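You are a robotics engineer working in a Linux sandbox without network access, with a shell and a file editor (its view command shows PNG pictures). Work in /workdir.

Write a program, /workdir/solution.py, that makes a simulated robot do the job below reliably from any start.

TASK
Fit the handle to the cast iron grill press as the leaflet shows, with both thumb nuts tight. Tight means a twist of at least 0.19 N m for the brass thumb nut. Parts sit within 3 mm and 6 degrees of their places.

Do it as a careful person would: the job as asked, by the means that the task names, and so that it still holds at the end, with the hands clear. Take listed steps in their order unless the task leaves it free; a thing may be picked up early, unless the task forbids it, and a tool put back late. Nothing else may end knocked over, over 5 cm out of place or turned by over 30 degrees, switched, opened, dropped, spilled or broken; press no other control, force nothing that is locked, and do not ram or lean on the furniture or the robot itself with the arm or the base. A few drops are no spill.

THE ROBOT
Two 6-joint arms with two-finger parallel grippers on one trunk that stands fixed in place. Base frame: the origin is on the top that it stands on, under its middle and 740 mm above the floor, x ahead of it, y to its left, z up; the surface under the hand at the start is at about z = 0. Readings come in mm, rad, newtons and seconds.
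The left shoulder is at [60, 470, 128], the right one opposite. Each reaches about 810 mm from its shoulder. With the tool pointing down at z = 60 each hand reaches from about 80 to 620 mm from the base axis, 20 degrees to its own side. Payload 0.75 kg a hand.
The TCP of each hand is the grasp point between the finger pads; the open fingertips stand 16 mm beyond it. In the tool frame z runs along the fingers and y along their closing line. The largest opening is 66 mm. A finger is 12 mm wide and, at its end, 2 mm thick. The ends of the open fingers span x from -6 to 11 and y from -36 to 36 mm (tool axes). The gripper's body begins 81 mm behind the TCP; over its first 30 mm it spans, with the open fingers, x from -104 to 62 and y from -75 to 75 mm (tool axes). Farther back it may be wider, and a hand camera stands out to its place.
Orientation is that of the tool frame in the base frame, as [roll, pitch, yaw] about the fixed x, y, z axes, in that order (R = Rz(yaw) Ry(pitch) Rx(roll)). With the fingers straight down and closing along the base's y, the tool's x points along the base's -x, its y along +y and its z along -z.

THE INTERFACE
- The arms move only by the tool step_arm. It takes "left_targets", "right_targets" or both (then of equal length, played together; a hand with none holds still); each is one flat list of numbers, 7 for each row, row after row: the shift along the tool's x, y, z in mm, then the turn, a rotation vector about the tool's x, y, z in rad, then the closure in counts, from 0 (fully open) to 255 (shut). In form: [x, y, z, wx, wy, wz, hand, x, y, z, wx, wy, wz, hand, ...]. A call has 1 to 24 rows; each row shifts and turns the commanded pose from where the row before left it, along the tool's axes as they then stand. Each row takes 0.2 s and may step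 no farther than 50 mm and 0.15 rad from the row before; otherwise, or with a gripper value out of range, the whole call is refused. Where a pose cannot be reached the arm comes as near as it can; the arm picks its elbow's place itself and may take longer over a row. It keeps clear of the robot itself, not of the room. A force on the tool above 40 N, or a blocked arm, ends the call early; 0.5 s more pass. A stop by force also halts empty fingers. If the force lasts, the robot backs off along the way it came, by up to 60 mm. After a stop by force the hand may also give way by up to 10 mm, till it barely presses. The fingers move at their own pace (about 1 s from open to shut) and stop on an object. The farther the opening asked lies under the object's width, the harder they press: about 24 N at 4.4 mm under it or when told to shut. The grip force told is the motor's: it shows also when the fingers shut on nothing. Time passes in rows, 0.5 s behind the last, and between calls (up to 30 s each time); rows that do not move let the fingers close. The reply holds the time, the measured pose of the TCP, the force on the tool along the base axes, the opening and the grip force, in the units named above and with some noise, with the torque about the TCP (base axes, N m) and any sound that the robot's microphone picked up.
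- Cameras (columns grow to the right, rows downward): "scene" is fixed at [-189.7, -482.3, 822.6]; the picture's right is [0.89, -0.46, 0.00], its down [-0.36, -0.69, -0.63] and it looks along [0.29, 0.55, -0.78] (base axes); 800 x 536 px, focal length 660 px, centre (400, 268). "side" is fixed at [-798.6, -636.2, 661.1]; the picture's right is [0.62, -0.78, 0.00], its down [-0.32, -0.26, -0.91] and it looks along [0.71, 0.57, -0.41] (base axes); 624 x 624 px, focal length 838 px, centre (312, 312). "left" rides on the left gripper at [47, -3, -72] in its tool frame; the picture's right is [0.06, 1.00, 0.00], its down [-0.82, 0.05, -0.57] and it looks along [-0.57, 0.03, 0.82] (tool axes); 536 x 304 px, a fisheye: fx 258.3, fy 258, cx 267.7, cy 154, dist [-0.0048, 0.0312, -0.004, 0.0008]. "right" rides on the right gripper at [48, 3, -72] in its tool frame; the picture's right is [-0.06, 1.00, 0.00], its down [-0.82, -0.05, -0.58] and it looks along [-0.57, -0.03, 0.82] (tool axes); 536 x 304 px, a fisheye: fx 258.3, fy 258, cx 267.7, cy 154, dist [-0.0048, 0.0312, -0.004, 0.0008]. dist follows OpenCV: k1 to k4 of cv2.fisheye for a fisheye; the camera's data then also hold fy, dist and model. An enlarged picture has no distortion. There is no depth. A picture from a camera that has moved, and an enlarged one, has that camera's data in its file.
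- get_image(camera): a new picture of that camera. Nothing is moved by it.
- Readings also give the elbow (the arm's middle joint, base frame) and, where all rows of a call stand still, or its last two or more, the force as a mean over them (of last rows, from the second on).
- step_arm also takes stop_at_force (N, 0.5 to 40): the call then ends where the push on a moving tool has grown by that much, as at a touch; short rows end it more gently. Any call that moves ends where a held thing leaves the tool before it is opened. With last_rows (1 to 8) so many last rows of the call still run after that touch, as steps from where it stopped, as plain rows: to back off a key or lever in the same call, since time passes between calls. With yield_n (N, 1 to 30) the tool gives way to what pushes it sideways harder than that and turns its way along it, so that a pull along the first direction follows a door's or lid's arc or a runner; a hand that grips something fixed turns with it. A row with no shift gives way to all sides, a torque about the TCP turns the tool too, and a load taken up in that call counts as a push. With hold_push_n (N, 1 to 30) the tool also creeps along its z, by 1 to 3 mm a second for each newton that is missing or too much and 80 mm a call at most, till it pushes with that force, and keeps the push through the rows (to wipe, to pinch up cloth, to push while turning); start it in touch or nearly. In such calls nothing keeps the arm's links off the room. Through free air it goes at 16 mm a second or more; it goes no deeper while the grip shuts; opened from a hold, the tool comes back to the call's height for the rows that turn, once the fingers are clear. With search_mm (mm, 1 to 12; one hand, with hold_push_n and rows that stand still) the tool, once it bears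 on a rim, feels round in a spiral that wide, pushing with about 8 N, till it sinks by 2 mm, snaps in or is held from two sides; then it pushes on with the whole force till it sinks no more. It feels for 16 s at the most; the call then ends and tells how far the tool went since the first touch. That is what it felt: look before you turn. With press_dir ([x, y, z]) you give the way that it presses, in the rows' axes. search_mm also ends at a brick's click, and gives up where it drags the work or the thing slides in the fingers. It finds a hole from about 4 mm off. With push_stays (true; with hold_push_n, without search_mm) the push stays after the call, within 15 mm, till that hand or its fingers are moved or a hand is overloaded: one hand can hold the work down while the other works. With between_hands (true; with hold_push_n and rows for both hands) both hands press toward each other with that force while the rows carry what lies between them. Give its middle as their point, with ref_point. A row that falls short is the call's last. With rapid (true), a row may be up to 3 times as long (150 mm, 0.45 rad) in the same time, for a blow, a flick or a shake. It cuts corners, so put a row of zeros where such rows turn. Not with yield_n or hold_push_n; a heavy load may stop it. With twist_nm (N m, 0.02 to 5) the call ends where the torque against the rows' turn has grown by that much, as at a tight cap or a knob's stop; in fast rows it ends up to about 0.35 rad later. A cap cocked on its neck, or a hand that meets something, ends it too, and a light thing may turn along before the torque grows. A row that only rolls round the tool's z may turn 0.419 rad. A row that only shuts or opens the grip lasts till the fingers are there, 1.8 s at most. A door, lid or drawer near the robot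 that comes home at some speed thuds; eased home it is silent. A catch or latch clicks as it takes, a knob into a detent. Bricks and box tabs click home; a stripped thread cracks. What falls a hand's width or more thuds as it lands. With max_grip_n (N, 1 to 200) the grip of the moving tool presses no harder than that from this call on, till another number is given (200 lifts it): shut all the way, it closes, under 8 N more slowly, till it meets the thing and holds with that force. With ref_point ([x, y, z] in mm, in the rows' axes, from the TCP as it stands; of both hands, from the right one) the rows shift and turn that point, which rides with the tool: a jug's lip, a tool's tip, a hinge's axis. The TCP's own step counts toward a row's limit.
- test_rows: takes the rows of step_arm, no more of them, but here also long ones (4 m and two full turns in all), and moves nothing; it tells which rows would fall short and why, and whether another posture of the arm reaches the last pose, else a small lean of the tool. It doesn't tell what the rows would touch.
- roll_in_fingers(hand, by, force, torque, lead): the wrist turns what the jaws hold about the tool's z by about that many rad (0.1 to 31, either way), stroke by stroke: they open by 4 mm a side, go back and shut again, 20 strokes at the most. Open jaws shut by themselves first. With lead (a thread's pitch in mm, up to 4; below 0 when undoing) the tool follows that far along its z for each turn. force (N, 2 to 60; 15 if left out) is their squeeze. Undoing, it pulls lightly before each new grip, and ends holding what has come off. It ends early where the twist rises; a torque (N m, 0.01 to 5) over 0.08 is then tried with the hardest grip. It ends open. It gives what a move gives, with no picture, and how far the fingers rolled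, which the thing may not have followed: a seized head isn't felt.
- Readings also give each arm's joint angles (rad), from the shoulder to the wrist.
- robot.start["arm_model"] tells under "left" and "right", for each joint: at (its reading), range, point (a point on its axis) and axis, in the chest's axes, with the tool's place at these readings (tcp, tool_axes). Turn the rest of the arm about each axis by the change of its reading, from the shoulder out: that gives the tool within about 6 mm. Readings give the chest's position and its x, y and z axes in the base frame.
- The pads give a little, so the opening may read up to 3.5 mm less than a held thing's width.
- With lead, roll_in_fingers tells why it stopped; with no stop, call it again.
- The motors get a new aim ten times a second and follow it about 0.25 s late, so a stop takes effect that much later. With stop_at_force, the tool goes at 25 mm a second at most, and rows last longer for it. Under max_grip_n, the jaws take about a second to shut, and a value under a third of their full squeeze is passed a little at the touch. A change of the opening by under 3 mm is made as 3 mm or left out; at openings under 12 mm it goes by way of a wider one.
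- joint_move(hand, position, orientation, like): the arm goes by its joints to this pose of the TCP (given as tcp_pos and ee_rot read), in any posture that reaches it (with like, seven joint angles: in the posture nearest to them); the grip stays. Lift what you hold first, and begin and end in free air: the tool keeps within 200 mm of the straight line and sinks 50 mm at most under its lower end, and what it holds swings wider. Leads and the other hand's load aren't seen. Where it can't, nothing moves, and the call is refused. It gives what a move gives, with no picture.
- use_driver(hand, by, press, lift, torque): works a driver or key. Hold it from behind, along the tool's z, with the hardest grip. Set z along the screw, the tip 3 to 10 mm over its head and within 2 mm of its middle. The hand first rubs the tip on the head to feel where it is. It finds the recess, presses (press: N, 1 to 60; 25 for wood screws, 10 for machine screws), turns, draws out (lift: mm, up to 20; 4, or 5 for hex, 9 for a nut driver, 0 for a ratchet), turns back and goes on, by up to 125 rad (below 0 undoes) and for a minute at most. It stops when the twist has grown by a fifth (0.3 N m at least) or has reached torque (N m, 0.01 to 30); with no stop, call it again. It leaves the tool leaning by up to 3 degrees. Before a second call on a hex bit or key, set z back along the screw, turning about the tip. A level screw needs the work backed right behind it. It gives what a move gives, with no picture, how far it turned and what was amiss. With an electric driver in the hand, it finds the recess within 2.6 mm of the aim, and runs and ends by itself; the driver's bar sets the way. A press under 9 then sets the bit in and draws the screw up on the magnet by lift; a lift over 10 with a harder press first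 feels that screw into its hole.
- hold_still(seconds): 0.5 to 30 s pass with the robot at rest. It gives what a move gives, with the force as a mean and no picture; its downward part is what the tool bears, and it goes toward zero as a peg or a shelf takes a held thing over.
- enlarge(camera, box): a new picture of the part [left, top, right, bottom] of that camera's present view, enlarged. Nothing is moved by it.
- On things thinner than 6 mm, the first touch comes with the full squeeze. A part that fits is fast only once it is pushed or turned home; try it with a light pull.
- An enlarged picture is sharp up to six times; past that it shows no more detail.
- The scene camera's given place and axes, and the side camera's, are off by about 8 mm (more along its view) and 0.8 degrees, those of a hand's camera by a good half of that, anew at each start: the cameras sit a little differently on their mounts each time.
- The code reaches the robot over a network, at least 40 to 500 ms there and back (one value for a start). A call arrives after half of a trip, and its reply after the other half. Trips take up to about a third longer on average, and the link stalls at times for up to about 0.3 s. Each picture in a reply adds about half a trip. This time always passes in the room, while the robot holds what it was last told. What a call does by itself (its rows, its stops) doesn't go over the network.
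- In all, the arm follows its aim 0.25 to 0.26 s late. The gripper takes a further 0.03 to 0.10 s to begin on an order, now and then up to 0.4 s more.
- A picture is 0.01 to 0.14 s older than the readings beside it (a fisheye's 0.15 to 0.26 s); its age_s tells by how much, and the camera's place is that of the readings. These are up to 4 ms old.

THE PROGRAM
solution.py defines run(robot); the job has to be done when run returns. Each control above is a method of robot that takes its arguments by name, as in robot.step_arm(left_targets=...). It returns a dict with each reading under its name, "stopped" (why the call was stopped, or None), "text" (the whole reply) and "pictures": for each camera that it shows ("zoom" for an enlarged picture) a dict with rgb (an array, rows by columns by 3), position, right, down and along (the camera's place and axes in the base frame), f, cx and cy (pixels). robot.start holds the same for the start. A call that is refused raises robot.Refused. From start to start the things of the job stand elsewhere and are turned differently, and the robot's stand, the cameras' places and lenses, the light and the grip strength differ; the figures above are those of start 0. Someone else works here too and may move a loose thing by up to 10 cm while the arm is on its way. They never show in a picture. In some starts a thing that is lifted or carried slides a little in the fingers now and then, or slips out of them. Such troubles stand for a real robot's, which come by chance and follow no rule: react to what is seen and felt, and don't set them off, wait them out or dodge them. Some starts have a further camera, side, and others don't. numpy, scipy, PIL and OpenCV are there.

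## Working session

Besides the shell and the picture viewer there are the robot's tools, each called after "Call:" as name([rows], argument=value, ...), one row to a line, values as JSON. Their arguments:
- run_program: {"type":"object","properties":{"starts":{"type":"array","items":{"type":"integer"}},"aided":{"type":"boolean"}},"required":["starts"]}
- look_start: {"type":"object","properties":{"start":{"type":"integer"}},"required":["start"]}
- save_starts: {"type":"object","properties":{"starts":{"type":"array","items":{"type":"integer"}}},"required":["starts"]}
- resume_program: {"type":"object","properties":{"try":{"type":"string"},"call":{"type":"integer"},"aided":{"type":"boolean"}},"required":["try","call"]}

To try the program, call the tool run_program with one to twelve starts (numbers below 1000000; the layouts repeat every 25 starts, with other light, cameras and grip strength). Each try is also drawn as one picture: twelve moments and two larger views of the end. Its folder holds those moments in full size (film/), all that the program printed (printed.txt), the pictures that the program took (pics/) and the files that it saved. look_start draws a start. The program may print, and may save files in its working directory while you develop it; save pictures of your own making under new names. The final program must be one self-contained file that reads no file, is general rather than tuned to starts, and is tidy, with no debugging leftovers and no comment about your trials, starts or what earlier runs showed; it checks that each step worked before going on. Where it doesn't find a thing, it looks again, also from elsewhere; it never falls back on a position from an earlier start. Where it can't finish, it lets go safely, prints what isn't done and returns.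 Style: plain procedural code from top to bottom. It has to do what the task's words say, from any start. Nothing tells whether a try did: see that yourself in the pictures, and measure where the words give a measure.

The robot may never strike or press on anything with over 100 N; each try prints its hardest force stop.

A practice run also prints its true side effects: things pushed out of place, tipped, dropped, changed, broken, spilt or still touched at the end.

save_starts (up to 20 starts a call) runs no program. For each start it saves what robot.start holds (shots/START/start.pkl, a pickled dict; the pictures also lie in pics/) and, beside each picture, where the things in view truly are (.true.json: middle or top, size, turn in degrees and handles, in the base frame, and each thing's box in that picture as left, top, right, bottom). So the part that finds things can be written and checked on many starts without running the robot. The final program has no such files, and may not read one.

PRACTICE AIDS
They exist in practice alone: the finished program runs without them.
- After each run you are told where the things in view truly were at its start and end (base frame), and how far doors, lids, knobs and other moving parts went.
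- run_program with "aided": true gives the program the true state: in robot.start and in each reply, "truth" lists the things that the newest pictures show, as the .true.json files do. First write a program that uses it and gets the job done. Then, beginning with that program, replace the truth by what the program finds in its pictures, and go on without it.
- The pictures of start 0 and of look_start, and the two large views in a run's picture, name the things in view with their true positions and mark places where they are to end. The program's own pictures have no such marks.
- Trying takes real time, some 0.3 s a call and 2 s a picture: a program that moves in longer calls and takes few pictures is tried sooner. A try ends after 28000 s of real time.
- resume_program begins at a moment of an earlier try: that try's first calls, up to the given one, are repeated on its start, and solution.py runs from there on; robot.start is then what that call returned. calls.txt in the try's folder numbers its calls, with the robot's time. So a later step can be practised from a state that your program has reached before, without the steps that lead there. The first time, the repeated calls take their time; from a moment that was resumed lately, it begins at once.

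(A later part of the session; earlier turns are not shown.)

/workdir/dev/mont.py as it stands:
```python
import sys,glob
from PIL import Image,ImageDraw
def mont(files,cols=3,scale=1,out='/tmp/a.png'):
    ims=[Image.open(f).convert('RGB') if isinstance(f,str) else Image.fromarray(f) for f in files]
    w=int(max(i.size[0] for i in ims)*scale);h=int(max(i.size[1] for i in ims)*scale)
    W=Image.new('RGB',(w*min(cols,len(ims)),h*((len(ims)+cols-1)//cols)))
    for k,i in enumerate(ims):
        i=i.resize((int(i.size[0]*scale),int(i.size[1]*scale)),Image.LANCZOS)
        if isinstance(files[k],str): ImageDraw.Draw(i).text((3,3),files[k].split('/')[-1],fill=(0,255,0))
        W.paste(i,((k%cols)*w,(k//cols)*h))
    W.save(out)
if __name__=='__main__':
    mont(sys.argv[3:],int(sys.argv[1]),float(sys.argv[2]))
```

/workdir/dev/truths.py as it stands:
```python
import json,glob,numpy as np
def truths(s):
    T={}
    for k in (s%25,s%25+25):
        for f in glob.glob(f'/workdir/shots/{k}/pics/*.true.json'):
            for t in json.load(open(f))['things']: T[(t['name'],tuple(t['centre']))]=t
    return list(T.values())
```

```bash
cd /workdir && cat src/50_parts.py
```

```text
# ---------------------------------------------------------------- the loose parts

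def top_of(part):
    return apply(part.pose, UP * part.shape.top)


def footprint(shape, T, z):
    return apply(T, outline(shape.half, shape.corner, 5)[0] + UP * z)


def standing(x, y, yaw):
    """The pose of a part that stands there: on the plate, in a tray or on the table."""
    floors = [(plate_pose(), PLATE, PLATE.top)] + [(T, TRAYS[hand], TRAY_FLOOR) for hand, T in S.trays.items()]
    heights = [z for T, shape, z in floors if (np.abs(apply(inverse(T), [x, y, 0])[:2]) < shape.half).all()]
    return flat_pose(x, y, yaw, max(heights, default=0))


def refit(view, shape, T, roam):
    """The pose of a part or tray on the table as a picture shows it, and the share of its edges that fit."""
    fit = fit_part(view, view.log, shape, inverse(camera_pose(view)) @ T,
                   (4, 4, 1.0, 0.01, 0.01, 0.01 if is_round(shape) else 3), roam)
    return T @ fit.change, fit.share * (fit.count > 25)


def look_over(hand, centre, distance):
    """Look at a place on this hand's side, and bring what is known of the tray and the parts there up to date."""
    if not go_to_look(hand, centre, 0, 20 * DEG, distance):
        return []
    view, level, reach = take_close(hand, centre, 400), centre * [1, 1, 0], 0.6 * distance
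    guesses = [T for score, T in search(view, TRAYS[hand], level, 250)[:1] if score > 0.4]
    for T in [S.trays[hand], *guesses] if hand in S.trays else guesses:
        T, share = refit(view, TRAYS[hand], T, 0)
        if share > 0.7:
            S.trays[hand] = flat_pose(*T[:2, 3], yaw_of(T))
            break
    for shape, stud, z in S.mounted:
        blank_out_part(view, SimpleNamespace(shape=shape, pose=inverse(tool_now(hand)) @ seat(stud, z)))
    taken, found = [leaflet_block()] + [block(seat(stud, 0), (8, 8), -10, 99) for stud in (1, -1)], []
    for shape in PARTS[hand]:
        for score, T in search(view, shape, level + 2 * UP, reach + 20)[:6]:
            if score > 0.45 and distances(footprint(shape, T, 2), taken).min() > -3:
                T, share = refit(view, shape, standing(*T[:2, 3], yaw_of(T)), 4)
                if score + share > 1.3:
                    found.append(SimpleNamespace(shape=shape, pose=T, score=score + share))
                    taken.append(block(T, shape.half, -10, 99))

    def gone(part):
        in_view = np.abs(part.pose[:3, 3] - level).max() < reach and shows(view, footprint(part.shape, part.pose, 10))
        return part.shape in PARTS[hand] and (in_view or distances([top_of(part)], taken)[0] < 3)

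    S.loose = found + [part for part in S.loose if not gone(part)]
    note("look", hand, centre[:2], [(p.shape.name, p.pose[:3, 3].round(1).tolist(), round(float(p.score), 2)) for p in found], len(S.loose), S.trays[hand][:2, 3] if hand in S.trays else None)
    return found


def search_spots(hand):
    return [np.array([x, SIDE[hand] * y, 0.0]) for x, y in
            ((120, 210), (210, 170), (40, 220), (120, 90), (130, 330), (300, 220), (-40, 170), (210, 0), (300, 350),
             (190, -130))]


def find(hand, shape):
    """A loose part of this shape, as seen just now from close by."""
    spots, S.dropped = [S.dropped] + search_spots(hand), None
    for spot in spots:
        if spot is not None:
            look_over(hand, spot, 330)
        for known in sorted((part for part in S.loose if part.shape is shape), key=lambda part: -part.score)[:3]:
            for part in look_over(hand, top_of(known), 170 + shape.half[0] * 1.5):
                if part.shape is shape and np.linalg.norm(top_of(part) - top_of(known)) < 20:
                    return part
    raise Mishap(f"no {shape.name} was found")


# ---------------------------------------------------------------- grips

def grips(shape, leans):
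    """Poses of the tool in a part's own frame, each with what speaks against it."""
    choices = {STANDOFF: [(0, 9, (3, 0, 6), 0)],
               HANDLE: [(x, depth, (3.5, 0, 10), abs(x) / 20 + (7 - depth) / 3)
                        for x in (0, 12, -12, 24, -24) for depth in (7, 4)],
               NUT: [(0, 4.3, (2.5, 0, 11), 0), (0, 3, (3, 0, 13), 0.8)],
               STUD: [(0, 44, (3, 0, 8), 0)]}
    for lean, (x, depth, pad, cost) in product(leans, choices[shape]):
        R = pointing(0, lean * DEG)
        yield pose([x, 0, shape.top - depth] - R @ pad, R), cost + abs(lean) / 30


def stance(hand, shape, T, grip, blocks, spares=(7, 4.5, 3), tip=3):
    """The best way to have the open fingers round a part at pose T. The handle may be tipped by some degrees.

    Tells the room, the merit, the tool's pose, the gap, and how the part is turned from T as the tool has it.
    """
    ways = []
    for yaw in np.arange(0, 360, 15 if is_round(shape) else 180) * DEG:
        lie = T @ flat_pose(0, 0, yaw)
        change = tipped(hand, lie @ grip, apply(T, UP * 0.6 * shape.top), T[:3, 0], 0 if is_round(shape) else tip)
        tool = change @ lie @ grip
        waist = waist_margin(hand, tool)
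        cost = (0.3 * abs(yaw_and_lean(tool)[0]) + stretch(hand, tool) / 50 + 30 * np.linalg.norm(change[2, :2])
                + 3 * sum(np.linalg.norm((tool - other) * [30, 30, 30, 1]) < 12 for other in S.shunned))
        for spare in spares if waist > 1 else ():
            gap = 2 * (shape.half[1] + spare)
            room = min(waist / 2, clearance(tool, gap, blocks), spare - 1.5)
            ways.append(SimpleNamespace(room=room, merit=min(room, 4) - cost, tool=tool, gap=gap, grip=grip,
                                        turned=pose(rotation=(inverse(T) @ change @ lie)[:3, :3])))
    for way in sorted(ways, key=lambda way: -way.merit)[:24]:
        if reachable(hand, way.tool) and reachable(hand, shifted(way.tool, UP * 100)):
            return way
    return SimpleNamespace(room=-np.inf, merit=-np.inf)


def plan(hand, part, start, goal, bold=False):
    """The best way to take a part at one pose so that it can be set down at another; None if there is none.

    A bold plan, for moving a part only, may lean and tip the tool farther, and brush what is beside the part.
    """
    leans, tip, least = (range(-52, 53, 4), 18, -2.5) if bold else (range(-30, 31, 6), 8, 0)
    blocks, best, merit = obstacles(but=part), None, -np.inf
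    for grip, cost in sorted(grips(part.shape, leans), key=lambda choice: choice[1]):
        taking = stance(hand, part.shape, start, grip, blocks, tip=tip)
        if taking.room > least and taking.merit + 3 - cost > merit:
            setting = stance(hand, part.shape, goal, grip, blocks, (4.5,))
            if setting.room > 0 and taking.merit + setting.merit - cost > merit:
                best, merit = taking, taking.merit + setting.merit - cost
        if merit > 6.9 - cost:
            break
    return best


def measure_held(hand):
    """Find how the part really sits in the fingers."""
    part = S.held[hand]
    view = take_close(hand, apply(tool_now(hand), top_of(part)), 1.2 * part.shape.half[0] + 15)
    seen = inverse(camera_on_tool(hand, S.state)) @ part.pose
    best = SimpleNamespace(count=0, share=0)
    for tilt, slide in ((0, 0), (0, 4), (0, -4), (12, 0), (-12, 0), (0, 9), (25, 0), (-25, 0)):
        guess = pose(UP * (part.shape.top - slide), turn([0, tilt * DEG, 0])) @ pose(-UP * part.shape.top)
        fit = fit_part(view, view.whole, part.shape, seen @ guess, (3, 0.7, 2, 0.5, 4, 0.5), 7)
        if fit.count > best.count:
            best, change = fit, guess @ fit.change
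        if best.share > 0.75:
            break
    note("held", round(best.share, 2), best.count, tilt, slide, best.x, finger_gap(hand))
    if best.share < 0.5:
        raise Mishap(f"the {part.shape.name} is not seen in the fingers as it should be")
    part.pose = part.pose @ change


def pick(hand, part, way):
    """Look at a part once more from just above it, and take it up."""
    shape, centre = part.shape, apply(inverse(way.tool), top_of(part))
    set_fingers(hand, way.gap)
    travel(hand, shifted(way.tool, UP * 45))
    T, share = refit(take_close(hand, top_of(part), 1.2 * shape.half[0] + 20), shape, part.pose, 7)
    note("pick", shape.name, round(way.merit, 1), np.degrees(yaw_and_lean(way.tool)), way.gap, round(share, 2), T[:3, 3] - part.pose[:3, 3])
    if share < 0.55:
        raise Mishap(f"the {shape.name} is no longer where it was")
    tool = T @ inverse(part.pose) @ way.tool
    part.pose, close = T, tolerances(0.8, 1.2, 1, 1.5)
    move(hand, shifted(tool, UP * 24), pace=8)
    settle(hand, shifted(tool, UP * 24), centre, close)
    S.shunned.append(tool)
    if not move(hand, tool, pace=6) or settle(hand, tool, centre, close, tries=4) > 3:
        raise Mishap(f"the fingers did not get down round the {shape.name}")
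    note("  down", pose_error(hand, tool, centre))
    set_fingers(hand, 0)
    if not holds(hand, shape):
        raise Mishap(f"the fingers did not shut on the {shape.name} as they should")
    S.shunned.pop()
    S.held[hand] = SimpleNamespace(shape=shape, pose=inverse(way.grip))
    S.loose = [other for other in S.loose if other is not part]
    rise(hand, 40)
    measure_held(hand)


def let_go(hand):
    S.held.pop(hand, None)
    set_fingers(hand, finger_gap(hand) + 10)


def free_spots(hand, part, near):
    """Poses near another at which a part would stand clear of all else and within easy reach, best first."""
    blocks = things(but=part)

    def merit(T):
        room = distances(footprint(part.shape, T, 3), blocks).min()
        return min(room, margin_above(hand, T), 28) - np.linalg.norm((T - near) * [30, 30, 30, 1]) / 20

    yaws = [0] if is_round(part.shape) else yaw_of(near) + np.array([0, 30, -30, 60, -60, 90]) * DEG
    spots = sorted((standing(x, SIDE[hand] * y, yaw) for x, y, yaw in product(range(130, 320, 12), range(120, 350, 12), yaws)),
                   key=merit, reverse=True)
    for _ in range(5):
        yield spots[0]
        spots = [T for T in spots if np.linalg.norm((T - spots[0])[:2, 3]) > 40]


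def put_down(hand, goal):
    """Stand the held part at a free place."""
    part = S.held[hand]
    way = stance(hand, part.shape, goal, inverse(part.pose), obstacles(), (4.5,))
    tool = way.tool if way.room > -np.inf else goal @ inverse(part.pose)
    travel(hand, shifted(tool, UP * 15))
    settle(hand, shifted(tool, UP * 15), part.pose[:3, 3], tolerances(2, 1, 1, 3))
    move(hand, shifted(tool, UP * -0.5), pace=3)
    let_go(hand)
    S.loose.append(SimpleNamespace(shape=part.shape, pose=goal, score=2))
    rise(hand, 45)


def move_aside(hand, part, goal):
    """Stand a part where it can be gripped for its goal."""
    for spot in free_spots(hand, part, part.pose):
        way = plan(hand, part, spot, goal) and plan(hand, part, part.pose, spot, bold=True)
        note("stage", spot[:3, 3], way and way.merit)
        if way:
            pick(hand, part, way)
            return put_down(hand, spot)
    part.score = 0
    raise Mishap(f"there is no way to grip the {part.shape.name}")


def fetch(hand, shape, goal):
    """Get a part into the fingers so that it can be set at the goal."""
    for _ in range(3):
        part = find(hand, shape)
        way = plan(hand, part, part.pose, goal)
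        if way:
            return pick(hand, part, way)
        move_aside(hand, part, goal)
    raise Mishap(f"the {shape.name} could not be gripped for its place")
```

```bash
cd /workdir && cat src/60_plate.py src/70_job.py
```

```text
# ---------------------------------------------------------------- the plate

def find_plate(hand):
    """Look for the plate from farther off, wherever it now is."""
    for yaw, distance in ((10, 300), (-50, 330), (60, 380)):
        forget(PLACE, (100, 100, 1))
        go_to_look(hand, plate_pose()[:3, 3], SIDE[hand] * yaw * DEG, 20 * DEG, distance)
        view = take(hand)
        if any(fit_plate(view, place, 40) for place in spot_plate(view)):
            return
    raise Mishap("the plate was not found again")


def look_at_stud(hand, stud, tool):
    """Measure the plate from just above a stud, with the tool turned as it is to be."""
    go_to_look(hand, seat(stud, STUD_TOP)[:3, 3], *yaw_and_lean(tool), 150, ahead=12)
    return fit_plate(take(hand), S.state[PLACE])


def sight(hand, studs, tool):
    """Measure the plate and these studs' tips."""
    forget(PLACE, (2, 2, 0.5 * DEG))
    for stud in studs:
        look_at_stud(hand, stud, tool)
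        if not fit_stud(hand, stud):
            find_plate(hand)
            raise Mishap("a stud is not where it was")


def margin_above(hand, T):
    return waist_margin(hand, pose(T[:3, 3], pointing(0)))


def best_hand(T):
    return max(HANDS, key=lambda hand: margin_above(hand, T))


def shortfall(place):
    """By how many mm the plate would stand too near the robot for the nuts to be turned and the handle to be set."""
    plate = flat_pose(*place)
    nuts = [6 - margin_above(best_hand(T), T) for T in (seat(1, 0, plate), seat(-1, 0, plate))]
    handle = 3 - max(waist_margin("left", plate @ pose(rotation=pointing(0, lean * DEG))) for lean in (15, -15))
    return np.linalg.norm(np.maximum([*nuts, handle / 2], 0))


def pulls(place, stud, blocks):
    """The lengths by which a stud may be pulled ahead, each with the plate's place after it."""
    def room(place):
        return distances(footprint(PLATE, flat_pose(*place), 4), blocks).min()

    least, arm = min(room(place), 6), stud * HANDLE.holes[1]
    for length in range(0, 46, 3):
        yield length, place
        across = np.array([-np.sin(place[2]), np.cos(place[2])])
        spin = arm * across[0] / (arm ** 2 + PLATE_GYRATION ** 2)
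        place = place + 3 * np.r_[[1, 0] - spin * arm * across, spin]
        if room(place) < least or np.hypot(*(place - S.origin)[:2]) > 46 or abs(place - S.origin)[2] > 22 * DEG:
            return


def plan_pull():
    """The stud and the length of the first of the two pulls that help most; None if none would help."""
    place, blocks = S.state[PLACE], things(plate=False)
    plans = [(shortfall(end) + 0.02 * (first + second), stud, first) for stud in (1, -1)
             for first, between in pulls(place, stud, blocks) if first > 3
             for second, end in pulls(between, -stud, blocks)]
    return min(plans)[1:] if plans and min(plans)[0] < shortfall(place) - 2.5 else None


def pull(stud, length):
    """Take a stud in the fingers and slide it ahead on the table."""
    hand, blocks = best_hand(seat(stud, 0)), obstacles() + [leaflet_block(nearer=length)]

    def best_stance():
        ways = [(stance(hand, STUD, seat(stud, 0), grip, blocks, (9,)), cost)
                for grip, cost in grips(STUD, range(-30, 31, 6))]
        return max(ways, key=lambda choice: choice[0].merit - choice[1])[0]

    way = best_stance()
    if way.room < 0:
        return
    grip = inverse(seat(stud, 0)) @ way.tool
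    sight(hand, (stud,), way.tool)
    tool = seat(stud, 0) @ grip
    note("pull", hand, stud, length, round(way.room, 1), np.degrees(yaw_and_lean(tool)))
    set_fingers(hand, way.gap)
    move(hand, shifted(tool, UP * 65), pace=10)
    settle(hand, shifted(tool, UP * 65), np.zeros(3), tolerances(1.5, 3, 1.5, 3), tries=3)
    if move(hand, tool, pace=8):
        set_fingers(hand, 0)
        lead = 7
        while holds(hand, STUD) and lead < 17:
            move(hand, shifted(tool, [length + lead, 0, 0]), pace=2)
            short = tool[0, 3] + length - tool_now(hand)[0, 3]
            note("  pulled", lead, finger_gap(hand), pose_error(hand, shifted(tool, [length, 0, 0]), np.zeros(3))[:3], S.reply[hand + "_force"])
            if short < 2:
                break
            lead += short
        set_fingers(hand, way.gap)
    climb(hand)
    find_plate(hand)


def bring_within_reach():
    """Slide the plate ahead, a stud at a time and as little as will do, till the hands can work from above."""
    for _ in range(5):
        best = plan_pull()
        note("reach", round(shortfall(S.state[PLACE]), 1), S.state[PLACE] - S.origin, best, [round(margin_above(best_hand(seat(s, 0)), seat(s, 0))) for s in (1, -1)])
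        if best is None:
            return
        pull(*best)


# ---------------------------------------------------------------- setting parts over the studs

def fine(shape):
    return tolerances(0.4, 1.8, 0.7, 3 if is_round(shape) else 0.4)


def has_slid(hand):
    """Measure the held part anew. Tells by how many mm it has moved in the fingers."""
    before = S.held[hand].pose
    measure_held(hand)
    return np.linalg.norm((S.held[hand].pose - before)[:3, 3])


def enter(hand, stud, turned, aside):
    """Put the held part's holes on the studs' tips, aiming so far aside. False if it doesn't go down."""
    part = S.held[hand]

    def tool(height):
        return seat(stud, height) @ turned @ pose([*aside, 0]) @ inverse(part.pose)

    move(hand, tool(STUD_TOP + 6), pace=7)
    for _ in range(3):
        miss = settle(hand, tool(STUD_TOP + 4), part.pose[:3, 3], fine(part.shape))
        note("settled", round(miss, 1), pose_error(hand, tool(STUD_TOP + 4), part.pose[:3, 3]) * [1, 1, 1, 57, 57, 57])
        if has_slid(hand) < 1:
            break
    nudge(hand, tool(NUT_REST), part.pose[:3, 3], fine(part.shape))
    slid = has_slid(hand)
    error = pose_error(hand, tool(NUT_REST), part.pose[:3, 3])
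    note("entered", error * [1, 1, 1, 57, 57, 57], round(slid, 1), S.reply[hand + "_force"])
    return error[2] > -3.5 and np.hypot(*error[:2]) < 3


def set_on(hand, stud, z):
    """Bring the held part over its stud or studs, and lower it to this height."""
    part = S.held[hand]
    way = stance(hand, part.shape, seat(stud, z), inverse(part.pose), obstacles(), (4.5,))
    note("over", round(way.room, 1), round(way.merit, 1), np.degrees(yaw_and_lean(way.tool)) if way.room > -99 else "")
    if way.room < -2:
        raise Mishap(f"the {part.shape.name} can't be brought to its place as it is held")
    sight(hand, (stud,) if stud else (1, -1), way.tool)
    measure_held(hand)

    def tool(height):
        return seat(stud, height) @ way.turned @ inverse(part.pose)

    S.tried.append((part.shape, stud))
    move(hand, tool(STUD_TOP + 20), pace=10)
    for aside in ((0, 0), (1.5, 0), (-1.5, 0), (0, 1.5), (0, -1.5)):
        if enter(hand, stud, way.turned, aside):
            move(hand, tool(z), pace=4)
            note("lowered", pose_error(hand, tool(z), part.pose[:3, 3]) * [1, 1, 1, 57, 57, 57], S.reply[hand + "_force"])
            if pose_error(hand, tool(z), part.pose[:3, 3])[2] > -5:
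                return
        rise(hand, STUD_TOP + 6 - (tool_now(hand) @ part.pose)[2, 3])
    raise Mishap(f"the {part.shape.name} did not go down over the stud")


def seen_on(hand, shape, stud, z, spread=3):
    """The pose of a part that should sit at about this height on its stud or studs; None if it isn't seen there."""
    T = seat(stud, z)
    view = take_close(hand, apply(T, UP * shape.top), 1.2 * shape.half[0] + 20)
    fit = fit_part(view, view.log, shape, inverse(camera_pose(view)) @ T, (2, 2, spread, 0.01, 0.01, 0.5), 5)
    note("   on", shape.name, fit.x[:3] + UP * z, round(fit.share, 2), fit.count)
    return T @ fit.change if fit.share > 0.5 and fit.count > 25 and np.abs(fit.x[:3]).max() < 5 else None


def is_on(hand, shape, stud, z):
    """Look from above whether a part sits on its stud or studs."""
    forget(PLACE, (2, 2, 0.5 * DEG))
    if not look_at_stud(hand, stud, pose(rotation=pointing(0, 15 * DEG))):
        find_plate(hand)
        look_at_stud(hand, stud, pose(rotation=pointing(0, 15 * DEG)))
    return seen_on(hand, shape, stud, z) is not None


def mount(hand, shape, stud, z):
    """Set a part over a stud, or over both, to rest at this height. One that has slipped may already be there."""
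    if (shape, stud) not in S.tried or not is_on(hand, shape, stud, z):
        fetch(hand, shape, seat(stud, z))
        set_on(hand, stud, z)
        let_go(hand)
        rise(hand, 45)
        if seen_on(hand, shape, stud, z) is None:
            raise Mishap(f"the {shape.name} is not seen in its place")
    S.mounted.append((shape, stud, z))


# ---------------------------------------------------------------- the nuts

def nut_grip(hand, centre, yaw):
    """The tool's pose round a nut with this middle, from straight above or as nearly so as the arm can."""
    pads, R = np.r_[centre[:2], max(centre[2] + 7, NUT_SEAT + 8)], pointing(yaw)
    tool = pose(pads - R @ NUT_PADS, R)
    return tipped(hand, tool, pads, np.array([0, 1, 0]), 9) @ tool


def take_nut(hand, stud, z, spread):
    """Measure a nut between the open fingers, and shut them round its axis. Tells its height."""
    T = seen_on(hand, NUT, stud, z, spread)
    if T is None:
        raise Mishap("a nut is not where it was")
    S.state[PLACE][:2] += 0.5 * (T - seat(stud, 0))[:2, 3]
    tool = nut_grip(hand, T[:3, 3], yaw_and_lean(tool_now(hand))[0])
    miss = settle(hand, tool, NUT_PADS, tolerances(0.7, 1.2, 1.2, 10), tries=4)
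    set_fingers(hand, 0)
    note("  took", round(miss, 1), pose_error(hand, tool, NUT_PADS) * [1, 1, 1, 57, 57, 57], finger_gap(hand))
    if not holds(hand, NUT):
        raise Mishap("the fingers did not shut on a nut as they should")
    return T[2, 3]


def release_nut(hand, wrist):
    """Open the fingers and turn the wrist back to this angle."""
    set_fingers(hand, NUT_GAP)
    if S.stopped:
        pin(hand)
    roll(hand, wrist - wrist_angle(hand))


def twisted(hand, by, pace, torque):
    """Turn the held nut on. True if the twist rose by this torque."""
    roll(hand, by, pace, twist_nm=torque)
    S.stopped = bool(S.reply["stopped"])
    return "torque grew" in S.reply["text"]


def screw_down(stud):
    """Run a nut down its stud, stroke by stroke, and tighten it."""
    hand, z = best_hand(seat(stud, 0)), S.nut_height.get(stud, NUT_REST)
    tool = nut_grip(hand, seat(stud, z)[:3, 3], 0)
    forget(PLACE, (2, 2, 0.5 * DEG))
    if not look_at_stud(hand, stud, tool):
        find_plate(hand)
        look_at_stud(hand, stud, tool)
    set_fingers(hand, NUT_GAP)
    T = seen_on(hand, NUT, stud, z)
    if T is None:
        raise Mishap("a nut is not on its stud")
    tool = nut_grip(hand, T[:3, 3], 0)
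    note("screw", hand, stud, np.degrees(yaw_and_lean(tool)))
    move(hand, shifted(tool, UP * 25), pace=10)
    settle(hand, shifted(tool, UP * 25), NUT_PADS, tolerances(1.2, 3, 1.5, 5), tries=4)
    move(hand, tool, pace=6)
    square = wrist_angle(hand)
    roll(hand, -STROKE / 2 - square)
    for _ in range(16):
        z = S.nut_height[stud] = take_nut(hand, stud, z, 1.5)
        if twisted(hand, STROKE, 0.41 if z > NUT_SEAT + 1.5 else 0.24, 0.14):
            break
        release_nut(hand, -STROKE / 2)
        z = max(z - STROKE / (2 * np.pi), NUT_SEAT)
    if z > NUT_SEAT + 2:
        raise Mishap("a nut does not run down its stud")
    for torque in (1.6 * TIGHT, 1.35 * TIGHT, 1.15 * TIGHT, 1.15 * TIGHT):
        release_nut(hand, square - 0.5)
        take_nut(hand, stud, NUT_SEAT, 0.3)
        if twisted(hand, 1.15, 0.05, torque):
            note("TIGHT", torque)
            set_fingers(hand, NUT_GAP)
            return climb(hand)
    raise Mishap("a nut did not take the twist asked for")


# ---------------------------------------------------------------- the job

def leave_off():
    """Get the hand that is at work empty and clear of the table."""
    hand = S.working
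    if hand in S.held:
        climb(hand)
        put_down(hand, next(free_spots(hand, S.held[hand], tool_now(hand) @ S.held[hand].pose)))
    elif hand and S.grip[hand] == 255:
        let_go(hand)
    if hand:
        climb(hand)


def persist(step, *arguments):
    """Do a step, and begin it anew after a mishap."""
    for attempt in range(8):
        try:
            if attempt:
                leave_off()
            return step(*arguments)
        except (Mishap, S.robot.Refused) as mishap:
            trouble = mishap
            note("MISHAP", mishap)
    raise Unfinished(trouble)


def prepare():
    """Find the plate, calibrate both hands by it, and look over the table. Each attempt begins with another camera."""
    for hand in HANDS:
        park(hand)
    camera = S.cameras.pop(0)
    S.cameras.append(camera)
    if camera in HANDS:
        travel(camera, pose([240, SIDE[camera] * 170, 300], pointing(SIDE[camera] * 70 * DEG)))
    places = spot_plate(take(camera))
    if not places:
        raise Mishap("the plate was not found")
    S.state[PLACE], S.leaflet, views = places[0], None, []
    forget(PLACE, (20, 20, 0.1))
    for hand in HANDS[::-1]:
        views += calibrate(hand)
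        S.leaflet = find_leaflet(views)
        fit_fingers(hand)
        for spot in search_spots(hand)[:3]:
            look_over(hand, spot, 330)
    S.origin = S.state[PLACE].copy()


STEPS = [("find the plate", prepare), ("bring the plate within reach", bring_within_reach),
         ("set the first standoff", mount, "left", STANDOFF, 1, STANDOFF_SEAT),
         ("set the second standoff", mount, "left", STANDOFF, -1, STANDOFF_SEAT),
         ("set the handle", mount, "left", HANDLE, 0, HANDLE_SEAT),
         ("set the first nut", mount, "right", NUT, 1, NUT_REST),
         ("set the second nut", mount, "right", NUT, -1, NUT_REST),
         ("tighten the first nut", screw_down, 1), ("tighten the second nut", screw_down, -1)]


def run(robot):
    begin(robot)
    left_to_do = list(STEPS)
    try:
        while left_to_do:
            persist(*left_to_do[0][1:])
            left_to_do.pop(0)
        print("The handle is fitted and both nuts are tight.")
    except Unfinished as trouble:
        print(f"Stopped because {trouble}. Not done:", ", ".join(step[0] for step in left_to_do))
    try:
        persist(leave_off)
        persist(park, S.working or "left")
    except Unfinished as trouble:
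        print(f"The hand is not clear because {trouble}.")
```

```bash
cd /workdir && ls dev runs | head -100; cat dev/mk.sh dev/e13.py dev/log.py dev/ed.py dev/ck.py
```

```text
dev:
a1.py
a2.py
a3.py
a4.py
a5.py
a6.py
a7.py
b1.py
b2.py
b3.py
b4.py
b5.py
b6.py
b7.py
b8.py
c1.py
c2.py
c3.py
c4.py
c5.py
c6.py
c7.py
c8.py
c9.py
calib1.pkl
ck.py
d1.py
d2.py
d3.py
e1.py
e10.py
e11.py
e12.py
e13.py
e2.py
e3.py
e4.py
e5.py
e6.py
e7.py
e8.py
e9.py
ed.py
f1.py
feas.py
kin.py
lay.py
lib0.py
log.py
mk.sh
mock.py
mont.py
off.py
plot.py
scr.py
t1.py
texts.py
truths.py
v0.py

runs:
003_start19
004_start0
005_start0
006_start0
007_start0
008_start17
008_start42
009_start17
010_start16
010_start17
011_start16
011_start17
012_start0
012_start16
012_start17
013_start101
013_start104
013_start107
013_start108
013_start110
013_start111
013_start112
013_start114
013_start119
013_start121
013_start122
013_start124
014_start1
014_start12
015_start1
015_start12
016_start12
017_start12
018_start12
019_start12
020_start12
021_start202
021_start204
#!/bin/bash
# usage: [CK=checkpoint.pkl] mk.sh experiment.py  -> solution.py with logging
cd /workdir; cat src/[0-9]*.py dev/log.py "$@" > solution.py
if [ -n "$CK" ]; then python3 -c "
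import pickle,base64,zlib,sys
d=pickle.load(open('$CK','rb'))
for v in d['lens'].values(): v.whole=None; v.log=v.log*0
print('CK=',repr(base64.b64encode(zlib.compress(pickle.dumps(d)))))" >> solution.py; fi
python3 -m py_compile solution.py && date
_persist=persist; _begin=begin; ALL=list(STEPS)
def persist(step,*a):
    import traceback
    try: _persist(step,*a)
    except Unfinished: raise
    except Exception:
        note(traceback.format_exc()); save(); raise
    for k,s in enumerate(ALL):
        if s[1] is step and s[2:]==a: S.next=k+1; checkpoint('prep reach s1 s2 h n1 n2 t1 t2'.split()[k])
    if step is park: save()
def begin(robot):
    if 'arm_model' in robot.start and robot.start['time_s']<1: return _begin(robot)
    restore(robot); del STEPS[:S.next]


# ---------------------------------------------------------------- development only
import pickle, time
np.set_printoptions(precision=2,suppress=True,linewidth=170)
ODD=set(); LOG=[]; NOTES=open('notes.txt','w')
def note(*a): print('[%d %.0fs]'%(len(LOG),getattr(S,'reply',{}).get('time_s',0)),*a,file=NOTES,flush=True)
import faulthandler
WATCH=open('watchdog.txt','w')
_call=call
T0=time.time(); LIMIT=4000
faulthandler.dump_traceback_later(200,exit=True,file=WATCH)
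def call(name,**k):
    if time.time()-T0>LIMIT or len(LOG)>2500:
        save(); raise SystemError('watchdog: too long')
    faulthandler.dump_traceback_later(300,exit=True,file=WATCH)
    r=_call(name,**k)
    LOG.append(dict(n=len(LOG)+1,name=name,args=k,cmd={h:S.command[h].copy() for h in HANDS},state=S.state.copy(),r={a:b for a,b in r.items() if a!='pictures'},last={a:b for a,b in S.reply.items() if a not in('pictures','truth')}))
    if 'truth' in r:
        S.truth=r['truth']
        for t in r['truth']:
            if 'tray' not in t['name'] and 'leaflet' not in t['name'] and t['foot_top_z'][0]<30 and (t['tilt']>3 or t['foot_top_z'][0] not in(0,4,16)) and not S.held:
                key=(t['name'],tuple(t['centre']),t['tilt'])
                if key not in ODD: ODD.add(key); note('   TRUTH',t['name'],t['centre'],'yaw',t['yaw'],'tilt',t['tilt'],t['foot_top_z'])
    extra=[l for l in r['text'].split('\n') if l and not l.startswith(('time_s','left_','right_','chest')) and 'joints allow' not in l and l!='taken' and 'times; it has' not in l and name!='test_rows']
    if (extra or r['stopped']) and 'torque grew' not in r['text']: note('   <%s>'%name,extra,r['stopped'])
    return r
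def save():
    pickle.dump(dict(log=LOG,start={a:b for a,b in S.robot.start.items() if a!='pictures'},mount=S.mount,state=S.state),open('log.pkl','wb'))
def truth(name,things=None):
    return [t for t in (things or S.robot.start['truth']) if name in t['name'] and 'tray' not in t['name']]
import copyreg
copyreg.pickle(Shape,lambda s:(slice,(tuple(s),)))
def unslice(v):
    if isinstance(v,slice) and isinstance(v.stop,tuple): return ([s for s in (STANDOFF,HANDLE,NUT) if tuple(s)==v.stop]+[Shape(*v.stop)])[0]
    if isinstance(v,(list,tuple)) and not isinstance(v,Shape): return type(v)(map(unslice,v))
    if isinstance(v,dict): return {k:unslice(x) for k,x in v.items()}
    if isinstance(v,SimpleNamespace): return SimpleNamespace(**unslice(vars(v)))
    return v
def checkpoint(name):
    note('CHECKPOINT',name,'call',len(LOG)+N0[0])
    pickle.dump({k:v for k,v in vars(S).items() if k not in('robot','reply')}|dict(n=len(LOG)+N0[0]),open('ck_%s.pkl'%name,'wb'))
N0=[0]
def restore(robot):
    import base64,zlib; S.reply=robot.start
    d=unslice(pickle.loads(zlib.decompress(base64.b64decode(CK)))); N0[0]=d.pop('n')
    vars(S).update(d); S.robot=robot; S.reply=robot.start
import re,sys
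def sub(f,a,b,n=1):
    s=open('/workdir/src/'+f).read(); assert s.count(a)>=1,(f,a); assert n==0 or s.count(a)==n,(f,a,s.count(a)); open('/workdir/src/'+f,'w').write(s.replace(a,b))
def fn(f,name,new):
    """replace a whole top-level function"""
    s=open('/workdir/src/'+f).read(); m=re.search(r'^def %s\(.*?(?=^def |^# ---|^[A-Z_]+ = |\Z)'%name,s,re.S|re.M); assert m,(f,name)
    open('/workdir/src/'+f,'w').write(s[:m.start()]+(new.strip('\n')+'\n\n\n' if new.strip() else '')+s[m.end():])
import off; globals().update({k:v for k,v in off.__dict__.items() if not k.startswith('__')})
def unslice(v):
    if isinstance(v,slice) and isinstance(v.stop,tuple): return ([s for s in (STANDOFF,HANDLE,NUT) if tuple(s)==v.stop]+[Shape(*v.stop)])[0]
    if isinstance(v,(list,tuple)) and not isinstance(v,Shape): return type(v)(map(unslice,v))
    if isinstance(v,dict): return {k:unslice(x) for k,x in v.items()}
    if isinstance(v,SimpleNamespace): return SimpleNamespace(**unslice(vars(v)))
    return v
def load_ck(f):
    d=unslice(pickle.load(open(f,'rb'))); d.pop('n'); vars(S).update(d)
def rviews(run,ck):
    load_ck(ck); L=pickle.load(open(f'/workdir/runs/{run}/log.pkl','rb')); out={}; held=S.held; S.held={}
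    ents=[e for e in L['log'] if e['name'] in('enlarge','get_image')]
    files=sorted((f for f in glob.glob(f'/workdir/runs/{run}/pics/*.png') if '/000_' not in f),key=lambda f:int(os.path.basename(f).split('_')[0]))[-len(ents):]
    for e,f in zip(ents,files):
        S.state=e['state']; S.reply=e['last']; h=e['args']['camera']; p=loadpic(f); v=make_view(p,h if h in HANDS else None); v.rgb=p['rgb']; v.state=e['state']; v.file=f; v.e=e; out[int(os.path.basename(f).split('_')[0])]=v
    S.state=L['state']; S.L=L; S.held=held
    return out
```

```bash
cd /workdir && cat dev/mock.py dev/scr.py dev/lay.py dev/feas.py
```

```text
"""A stand-in robot with ideal motion and stale pictures: catches crashes and endless loops before a real try."""
import sys,pickle,json,glob,os,numpy as np
from scipy.spatial.transform import Rotation as Rot
os.makedirs('/tmp/mock',exist_ok=True); os.chdir('/tmp/mock')
G={}; exec(compile(open('/workdir/solution.py').read(),'solution.py','exec'),G)
sys.path.insert(0,'/workdir/dev'); from truths import truths
class Robot:
    class Refused(Exception): pass
    def __init__(s,n):
        s.start=pickle.load(open(f'/workdir/shots/{n}/start.pkl','rb')); s.start['truth']=truths(n); s.r={k:v for k,v in s.start.items() if k!='pictures'}; s.n=0
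        s.T={h:G['pose'](s.start[h+'_tcp_pos'],Rot.from_euler('xyz',s.start[h+'_ee_rot']).as_matrix()) for h in G['HANDS']}
    def out(s,**k):
        s.n+=1; r=dict(s.r,text='',stopped=None,pictures={},**k); return r
    def step_arm(s,**k):
        for h in G['HANDS']:
            rows=np.reshape(k.get(h+'_targets',[]),(-1,7)); assert len(rows)<=24
            for row in rows:
                assert np.linalg.norm(row[:3])<=50 and (np.linalg.norm(row[3:6])<=0.15 or (abs(row[3:5]).max()<1e-9 and abs(row[5])<=.419)) and 0<=row[6]<=255,row
                s.T[h]=s.T[h]@G['pose'](row[:3],G['turn'](row[3:6])); s.r[h+'_finger_gap']=66*(1-row[6]/255)
                q=np.array(s.r[h+'_joint angles'])[G['JOINTS']]; q,e=G['solve_joints'](h,s.T[h],q,true=False)
                if e>1 or q[0]>1.338 or abs(q[5])>3.05: 
                    print('mock: out of reach',h,q.round(2),round(e,1)); s.bad=s.__dict__.get('bad',0)+1; assert s.bad<8
                s.r[h+'_joint angles']=list(np.insert(q,2,0))
            if len(rows):
                T=G['forward'](h,q-G['lag_at'](h,q)[0])[0]; s.r[h+'_tcp_pos']=list(T[:3,3]); s.r[h+'_ee_rot']=list(Rot.from_matrix(T[:3,:3]).as_euler('xyz'))
        r=s.out()
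        if 'twist_nm' in k and (k['twist_nm']>.2 or len(rows)>20): r.update(text='the torque grew',stopped='x')
        return r
    def pic(s,c):
        p=dict(s.start['pictures'][c])
        if c in s.T: T=s.T[c]@G['S'].mount[c]; p.update(position=T[:3,3],right=T[:3,0],down=T[:3,1],along=T[:3,2])
        return p
    def get_image(s,camera): return dict(text='',stopped=None,pictures={camera:s.pic(camera)},truth=s.start['truth'])
    def enlarge(s,camera,box): return dict(text='',stopped=None,pictures={'zoom':s.pic(camera)},truth=s.start['truth'])
    def joint_move(s,hand,position,orientation,like):
        s.T[hand]=G['pose'](position,Rot.from_euler('xyz',orientation).as_matrix()); return s.step_arm(**{hand+'_targets':[0]*6+[255*(1-min(66,s.r[hand+'_finger_gap'])/66)]})
    def __getattr__(s,name): return lambda **k:s.out()
import types
_fit=G['fit_edges']
def fit(*a,**k):
    f=_fit(*a,**k); return types.SimpleNamespace(x=np.array(a[4],float),spread=np.array(a[5]),share=1,count=99,surprise=0)
G['fit_edges']=fit
_spot=G['spot_plate']
G['spot_plate']=lambda v:_spot(v) if v.hand is None else [G['S'].state[38:].copy()]
TR=truths(int(sys.argv[1])); used=[]
def search(view,shape,centre,half,_s=G['search']):
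    if view.hand is None: return _s(view,shape,centre,half)
    S=G['S']; out=[]
    if shape.name=='tray': return [(0.9,G['flat_pose'](*t['centre'][:2],np.radians(t['yaw']))) for t in TR if 'tray' in t['name'] and t['size'][0]==2*shape.half[0]]
    if shape.name not in used:
        used.append(shape.name); seen=[]
        for t in TR:
            if shape.name in t['name'] and 'tray' not in t['name']: out.append((0.9,G['flat_pose'](*t['centre'][:2],np.radians(t['yaw']))))
        return out
    return [(0.9,p.pose) for p in S.loose if p.shape is shape]
G['search']=search
def leaflet(views):
    L=[t for t in TR if 'leaflet' in t['name']][0]; b=np.radians(L['yaw']+90)
    return G['flat_pose'](L['centre'][0]-96.5/np.cos(b),L['centre'][1],b),235
G['find_leaflet']=leaflet
G['holds']=lambda h,s:True
_pull=G['pull']
def pull(stud,length):
    p=dict(G['pulls'](G['S'].state[38:].copy(),stud,G['things'](plate=False)))[length]; _pull(stud,length); G['S'].state[38:]=p
G['pull']=pull
r=Robot(int(sys.argv[1])); G['run'](r); print('mock ran to its end after',r.n,'moves')
import sys; sys.path.insert(0,'/workdir/dev')
from ck import *
run=sys.argv[1]; a,b=int(sys.argv[2]),int(sys.argv[3]); L=pickle.load(open(f'/workdir/runs/{run}/log.pkl','rb'))
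for e in L['log'][a:b]:
    k=e['args']
    if 'twist_nm' in k:
        h='left' if 'left_targets' in k else 'right'; rows=np.reshape(k[h+'_targets'],(-1,7)); r=e['r']; pr=L['log'][e['n']-2]['last']
        p=[(t['centre'][:2],t['yaw']) for t in r.get('truth',[]) if 'plate' in t['name']]
        t=[l for l in r['text'].split('\n') if 'stopped' in l]
        print(e['n'],h[0],'tw',round(k['twist_nm'],2),'rows',len(rows),'q6',pr[h+'_joint angles'][6],'->',r[h+'_joint angles'][6],'T',r[h+'_torque'][2],'F',r[h+'_force'],'grip',r[h+'_grasp_force'],'gap',pr[h+'_finger_gap'],r[h+'_finger_gap'],p,(t or [''])[0][8:75].replace(' (left hand)','').replace(' (right hand)',''))
import sys,time; sys.path.insert(0,'/workdir/dev')
from ck import *
def setup(n):
    offline(n); TR=truths(n); T={t['name']:t for t in TR}
    p=T['grill press plate']; S.state[PLACE]=[*p['centre'][:2],np.radians(p['yaw'])]; S.origin=S.state[PLACE].copy()
    L=T.get('grill press leaflet') or {'centre':[{20:400,21:367,22:390,23:400,24:400}[n],-50],'yaw':-90}
    b=np.radians(L['yaw']+90); foot=np.array(L['centre'][:2])-96.5*np.array([np.cos(b),np.sin(b)]); S.leaflet=(flat_pose(*foot,b),235)
    for t in TR:
        if 'tray' in t['name']: S.trays['left' if 'handle' in t['name'] else 'right']=flat_pose(*t['centre'][:2],np.radians(t['yaw']))
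    for t in TR:
        for sh in (HANDLE,STANDOFF,NUT):
            if sh.name in t['name'] and 'tray' not in t['name']: S.loose.append(SimpleNamespace(shape=sh,pose=flat_pose(*t['centre'][:2],np.radians(t['yaw']),t['foot_top_z'][0]),score=2))
if __name__=='__main__':
  for n in range(int(sys.argv[1]),25,2):
    for off in (0,1.3):
        setup(n); sg=1
        for h in HANDS:
            m=margin_above(h,plate_pose()); S.state[SLOT[h]][0]=off*DEG
            if margin_above(h,plate_pose())>m: S.state[SLOT[h]][0]*=-1
        seq=[]; t=time.time()
        for _ in range(5):
            b=plan_pull()
            if b is None: break
            seq.append(b); S.state[PLACE]=dict(pulls(S.state[PLACE].copy(),b[0],things(plate=False)))[b[1]]
        d=S.state[PLACE]-S.origin; t=time.time()-t
        part=[p for p in S.loose if p.shape is HANDLE][0]; S.loose=[p for p in S.loose if p.shape is not STANDOFF]
        way=plan('left',part,part.pose,seat(0,HANDLE_SEAT))
        print(n,off,seq,'moved',round(np.hypot(*d[:2])),round(d[2]/DEG),'studs',[round(margin_above(best_hand(seat(s,0)),seat(s,0))) for s in (1,-1)],'midL',round(margin_above('left',plate_pose())),'handle',way and (round(way.merit,1),np.degrees(yaw_and_lean(way.tool)).round()),round(t,1))
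import sys; sys.path.insert(0,'/workdir/dev')
from lay import *
for n in eval(sys.argv[1]):
  for off in (-1,1.3):
    setup(n)
    for h in HANDS:
        m=margin_above(h,plate_pose()); S.state[SLOT[h]][0]=off*DEG
        if (margin_above(h,plate_pose())-m)*off>0: S.state[SLOT[h]][0]*=-1
    for _ in range(5):
        b=plan_pull()
        if b is None: break
        S.state[PLACE]=dict(pulls(S.state[PLACE].copy(),b[0],things(plate=False)))[b[1]]
    out=[]
    for part in sorted(S.loose,key=lambda p:[STANDOFF,HANDLE,NUT].index(p.shape)):
        if is_round(part.shape): part.pose=pose(part.pose[:3,3])
        hand='right' if part.shape is NUT else 'left'; goal=seat(0,52) if part.shape is HANDLE else seat(1 if hand=='left' else -1,16 if hand=='left' else 80)
        if part.shape is HANDLE: S.loose=[p for p in S.loose if p.shape is not STANDOFF]
        way=plan(hand,part,part.pose,goal)
        if not way:
            for k,spot in enumerate(free_spots(hand,part,part.pose)):
                a=plan(hand,part,spot,goal); b=a and plan(hand,part,part.pose,spot,True)
                if b: break
            out.append((part.shape.name,part.pose[:3,3].round().tolist(),round(margin_above(hand,part.pose)),k,'goal',bool(a),'stage',b and (round(float(b.room),1),np.degrees(yaw_and_lean(b.tool)).round().tolist())))
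        elif way.merit<0: out.append((part.shape.name,'merit',round(float(way.merit),1)))
    if out: print(n,off,out,flush=True)
```

```bash
cd /workdir && for s in 302 303 308; do echo == $s; grep -n "slipped\|TRUTH\|MISHAP\|left the tool" runs/023_start$s/notes.txt | cut -c1-200 | head -12; done; ls runs/023_start302; ls runs/023_start302/pics | head -80 | tr '\n' ' '; cat dev/off.py
```

```text
== 302
28:[83 188s]    TRUTH black keeper bar [55.0, 218.0, -269.0] yaw -90.0 tilt 0 [-276.0, -262.0]
29:[84 191s]    TRUTH black keeper bar [55.0, 263.0, -269.0] yaw -90.0 tilt 0 [-276.0, -262.0]
30:[84 191s]    TRUTH notched side rail [55.0, 308.0, -256.0] yaw 0.0 tilt 0 [-276.0, -236.0]
36:[98 223s]    TRUTH notched side rail [55.0, 353.0, -256.0] yaw 0.0 tilt 0 [-276.0, -236.0]
42:[110 243s]    <step_arm> ['stopped in row 8 (left hand): the held thing left the tool; the commanded pose is now the measured one'] stopped in row 8 (left hand): the held thing left the tool; the c
43:[110 243s] MISHAP the standoff slipped out of the fingers
44:[111 244s]    TRUTH steel standoff [99.0, 224.0, 12.0] yaw 13.0 tilt 90 [1.0, 22.0]
49:[126 271s]    <step_arm> ['stopped in row 6 (left hand): the held thing left the tool; the commanded pose is now the measured one'] stopped in row 6 (left hand): the held thing left the tool; the c
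50:[126 271s] MISHAP the standoff slipped out of the fingers
81:[207 424s] MISHAP no standoff was found
92:[237 500s] MISHAP no standoff was found
103:[267 574s] MISHAP no standoff was found
== 303
64:[172 343s]    <step_arm> ['stopped in row 6 (left hand): the held thing left the tool; the commanded pose is now the measured one'] stopped in row 6 (left hand): the held thing left the tool; the c
65:[172 343s] MISHAP the standoff slipped out of the fingers
66:[173 344s]    TRUTH steel standoff [219.0, -17.0, 20.0] yaw -128.0 tilt 90 [9.0, 31.0]
78:[207 421s] MISHAP no standoff was found
89:[237 495s] MISHAP no standoff was found
100:[267 568s] MISHAP no standoff was found
111:[297 641s] MISHAP no standoff was found
122:[327 708s] MISHAP no standoff was found
133:[357 779s] MISHAP no standoff was found
144:[387 846s] MISHAP no standoff was found
== 308
50:[141 287s] MISHAP the standoff is not seen in the fingers as it should be
51:[144 294s]    <step_arm> ['stopped in row 6 (left hand): the held thing left the tool; the commanded pose is now the measured one'] stopped in row 6 (left hand): the held thing left the tool; the c
52:[144 294s] MISHAP the standoff slipped out of the fingers
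53:[145 296s]    TRUTH steel standoff [90.0, 239.0, 12.0] yaw -44.0 tilt 90 [2.0, 22.0]
80:[212 429s] MISHAP no standoff was found
91:[242 500s] MISHAP no standoff was found
102:[272 573s] MISHAP no standoff was found
113:[302 646s] MISHAP no standoff was found
124:[332 718s] MISHAP no standoff was found
135:[362 785s] MISHAP no standoff was found
146:[392 856s] MISHAP no standoff was found
157:[422 920s] MISHAP no standoff was found
calls.txt
ck_prep.pkl
ck_reach.pkl
ck_s1.pkl
film
film.png
log.pkl
notes.txt
pics
printed.txt
solution.py
watchdog.txt
000_left.json 000_left.png 000_right.json 000_right.png 000_scene.json 000_scene.png 000_side.json 000_side.png 006_scene.json 006_scene.png 010_right.json 010_right.png 014_right.json 014_right.png 018_right.json 018_right.png 023_right.json 023_right.png 027_right.json 027_right.png 032_right.json 032_right.png 038_right.json 038_right.png 039_zoom.json 039_zoom.png 043_zoom.json 043_zoom.png 047_zoom.json 047_zoom.png 051_zoom.json 051_zoom.png 058_left.json 058_left.png 062_left.json 062_left.png 066_left.json 066_left.png 071_left.json 071_left.png 075_left.json 075_left.png 080_left.json 080_left.png 085_left.json 085_left.png 086_zoom.json 086_zoom.png 090_zoom.json 090_zoom.png 093_zoom.json 093_zoom.png 097_zoom.json 097_zoom.png 103_right.json 103_right.png 104_zoom.json 104_zoom.png 120_right.json 120_right.png 126_zoom.json 126_zoom.png 130_zoom.json 130_zoom.png 137_zoom.json 137_zoom.png 144_zoom.json 144_zoom.png 147_zoom.json 147_zoom.png 152_zoom.json 152_zoom.png 163_zoom.json 163_zoom.png 166_zoom.json 166_zoom.png 171_zoom.json 171_zoom.png 177_zoom.json 177_zoom.png import glob,pickle,json,sys,types,os
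import numpy as np
from PIL import Image
for f in sorted(glob.glob('/workdir/src/[0-9]*.py')): exec(compile(open(f).read(),f,'exec'))
from mont import mont
from truths import truths
np.set_printoptions(precision=2,suppress=True,linewidth=170)
def note(*a): print(*a)
def offline(s):
    begin(types.SimpleNamespace(start=pickle.load(open(f'/workdir/shots/{s}/start.pkl','rb')) if isinstance(s,int) else s))
def loadpic(f):
    c=json.load(open(f.replace('.png','.json'))); c['rgb']=np.array(Image.open(f).convert('RGB')); return c
def views(run,final=False):
    """all pictures of a run as views, by file number; view.state is the estimate when it was taken"""
    L=pickle.load(open(f'/workdir/runs/{run}/log.pkl','rb')); st=dict(L['start'])
    st['pictures']={c:loadpic(f'/workdir/runs/{run}/pics/000_{c}.png') for c in ('left','right','scene')}; offline(st); out={}
    ents=[e for e in L['log'] if e['name'] in('enlarge','get_image')]; files=sorted((f for f in glob.glob(f'/workdir/runs/{run}/pics/*.png') if '/000_' not in f),key=lambda f:int(os.path.basename(f).split('_')[0]))
    for e,f in zip(ents,files):
        S.state=L['state'] if final else e['state']
        S.reply=e['last']; h=e['args']['camera']; p=loadpic(f); v=make_view(p,h if h in HANDS else None); v.rgb=p['rgb']; v.state=e['state']; v.file=f; v.e=e; out[int(os.path.basename(f).split('_')[0])]=v
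    S.state=L['state']; S.L=L
    return out
def draw(v,T,edges,im=None,c=(0,255,0)):
    im=v.rgb.copy() if im is None else im
    for p in pixels(v,apply(T,edges[:,0])): cv2.circle(im,(int(p[0]*16),int(p[1]*16)),10,c,-1,cv2.LINE_AA,4)
    return im
def masked(v):
    im=v.rgb.copy(); m=np.isnan(v.log[...,0]); im[m]=im[m]//2+np.array([0,0,100],np.uint8); return im
```

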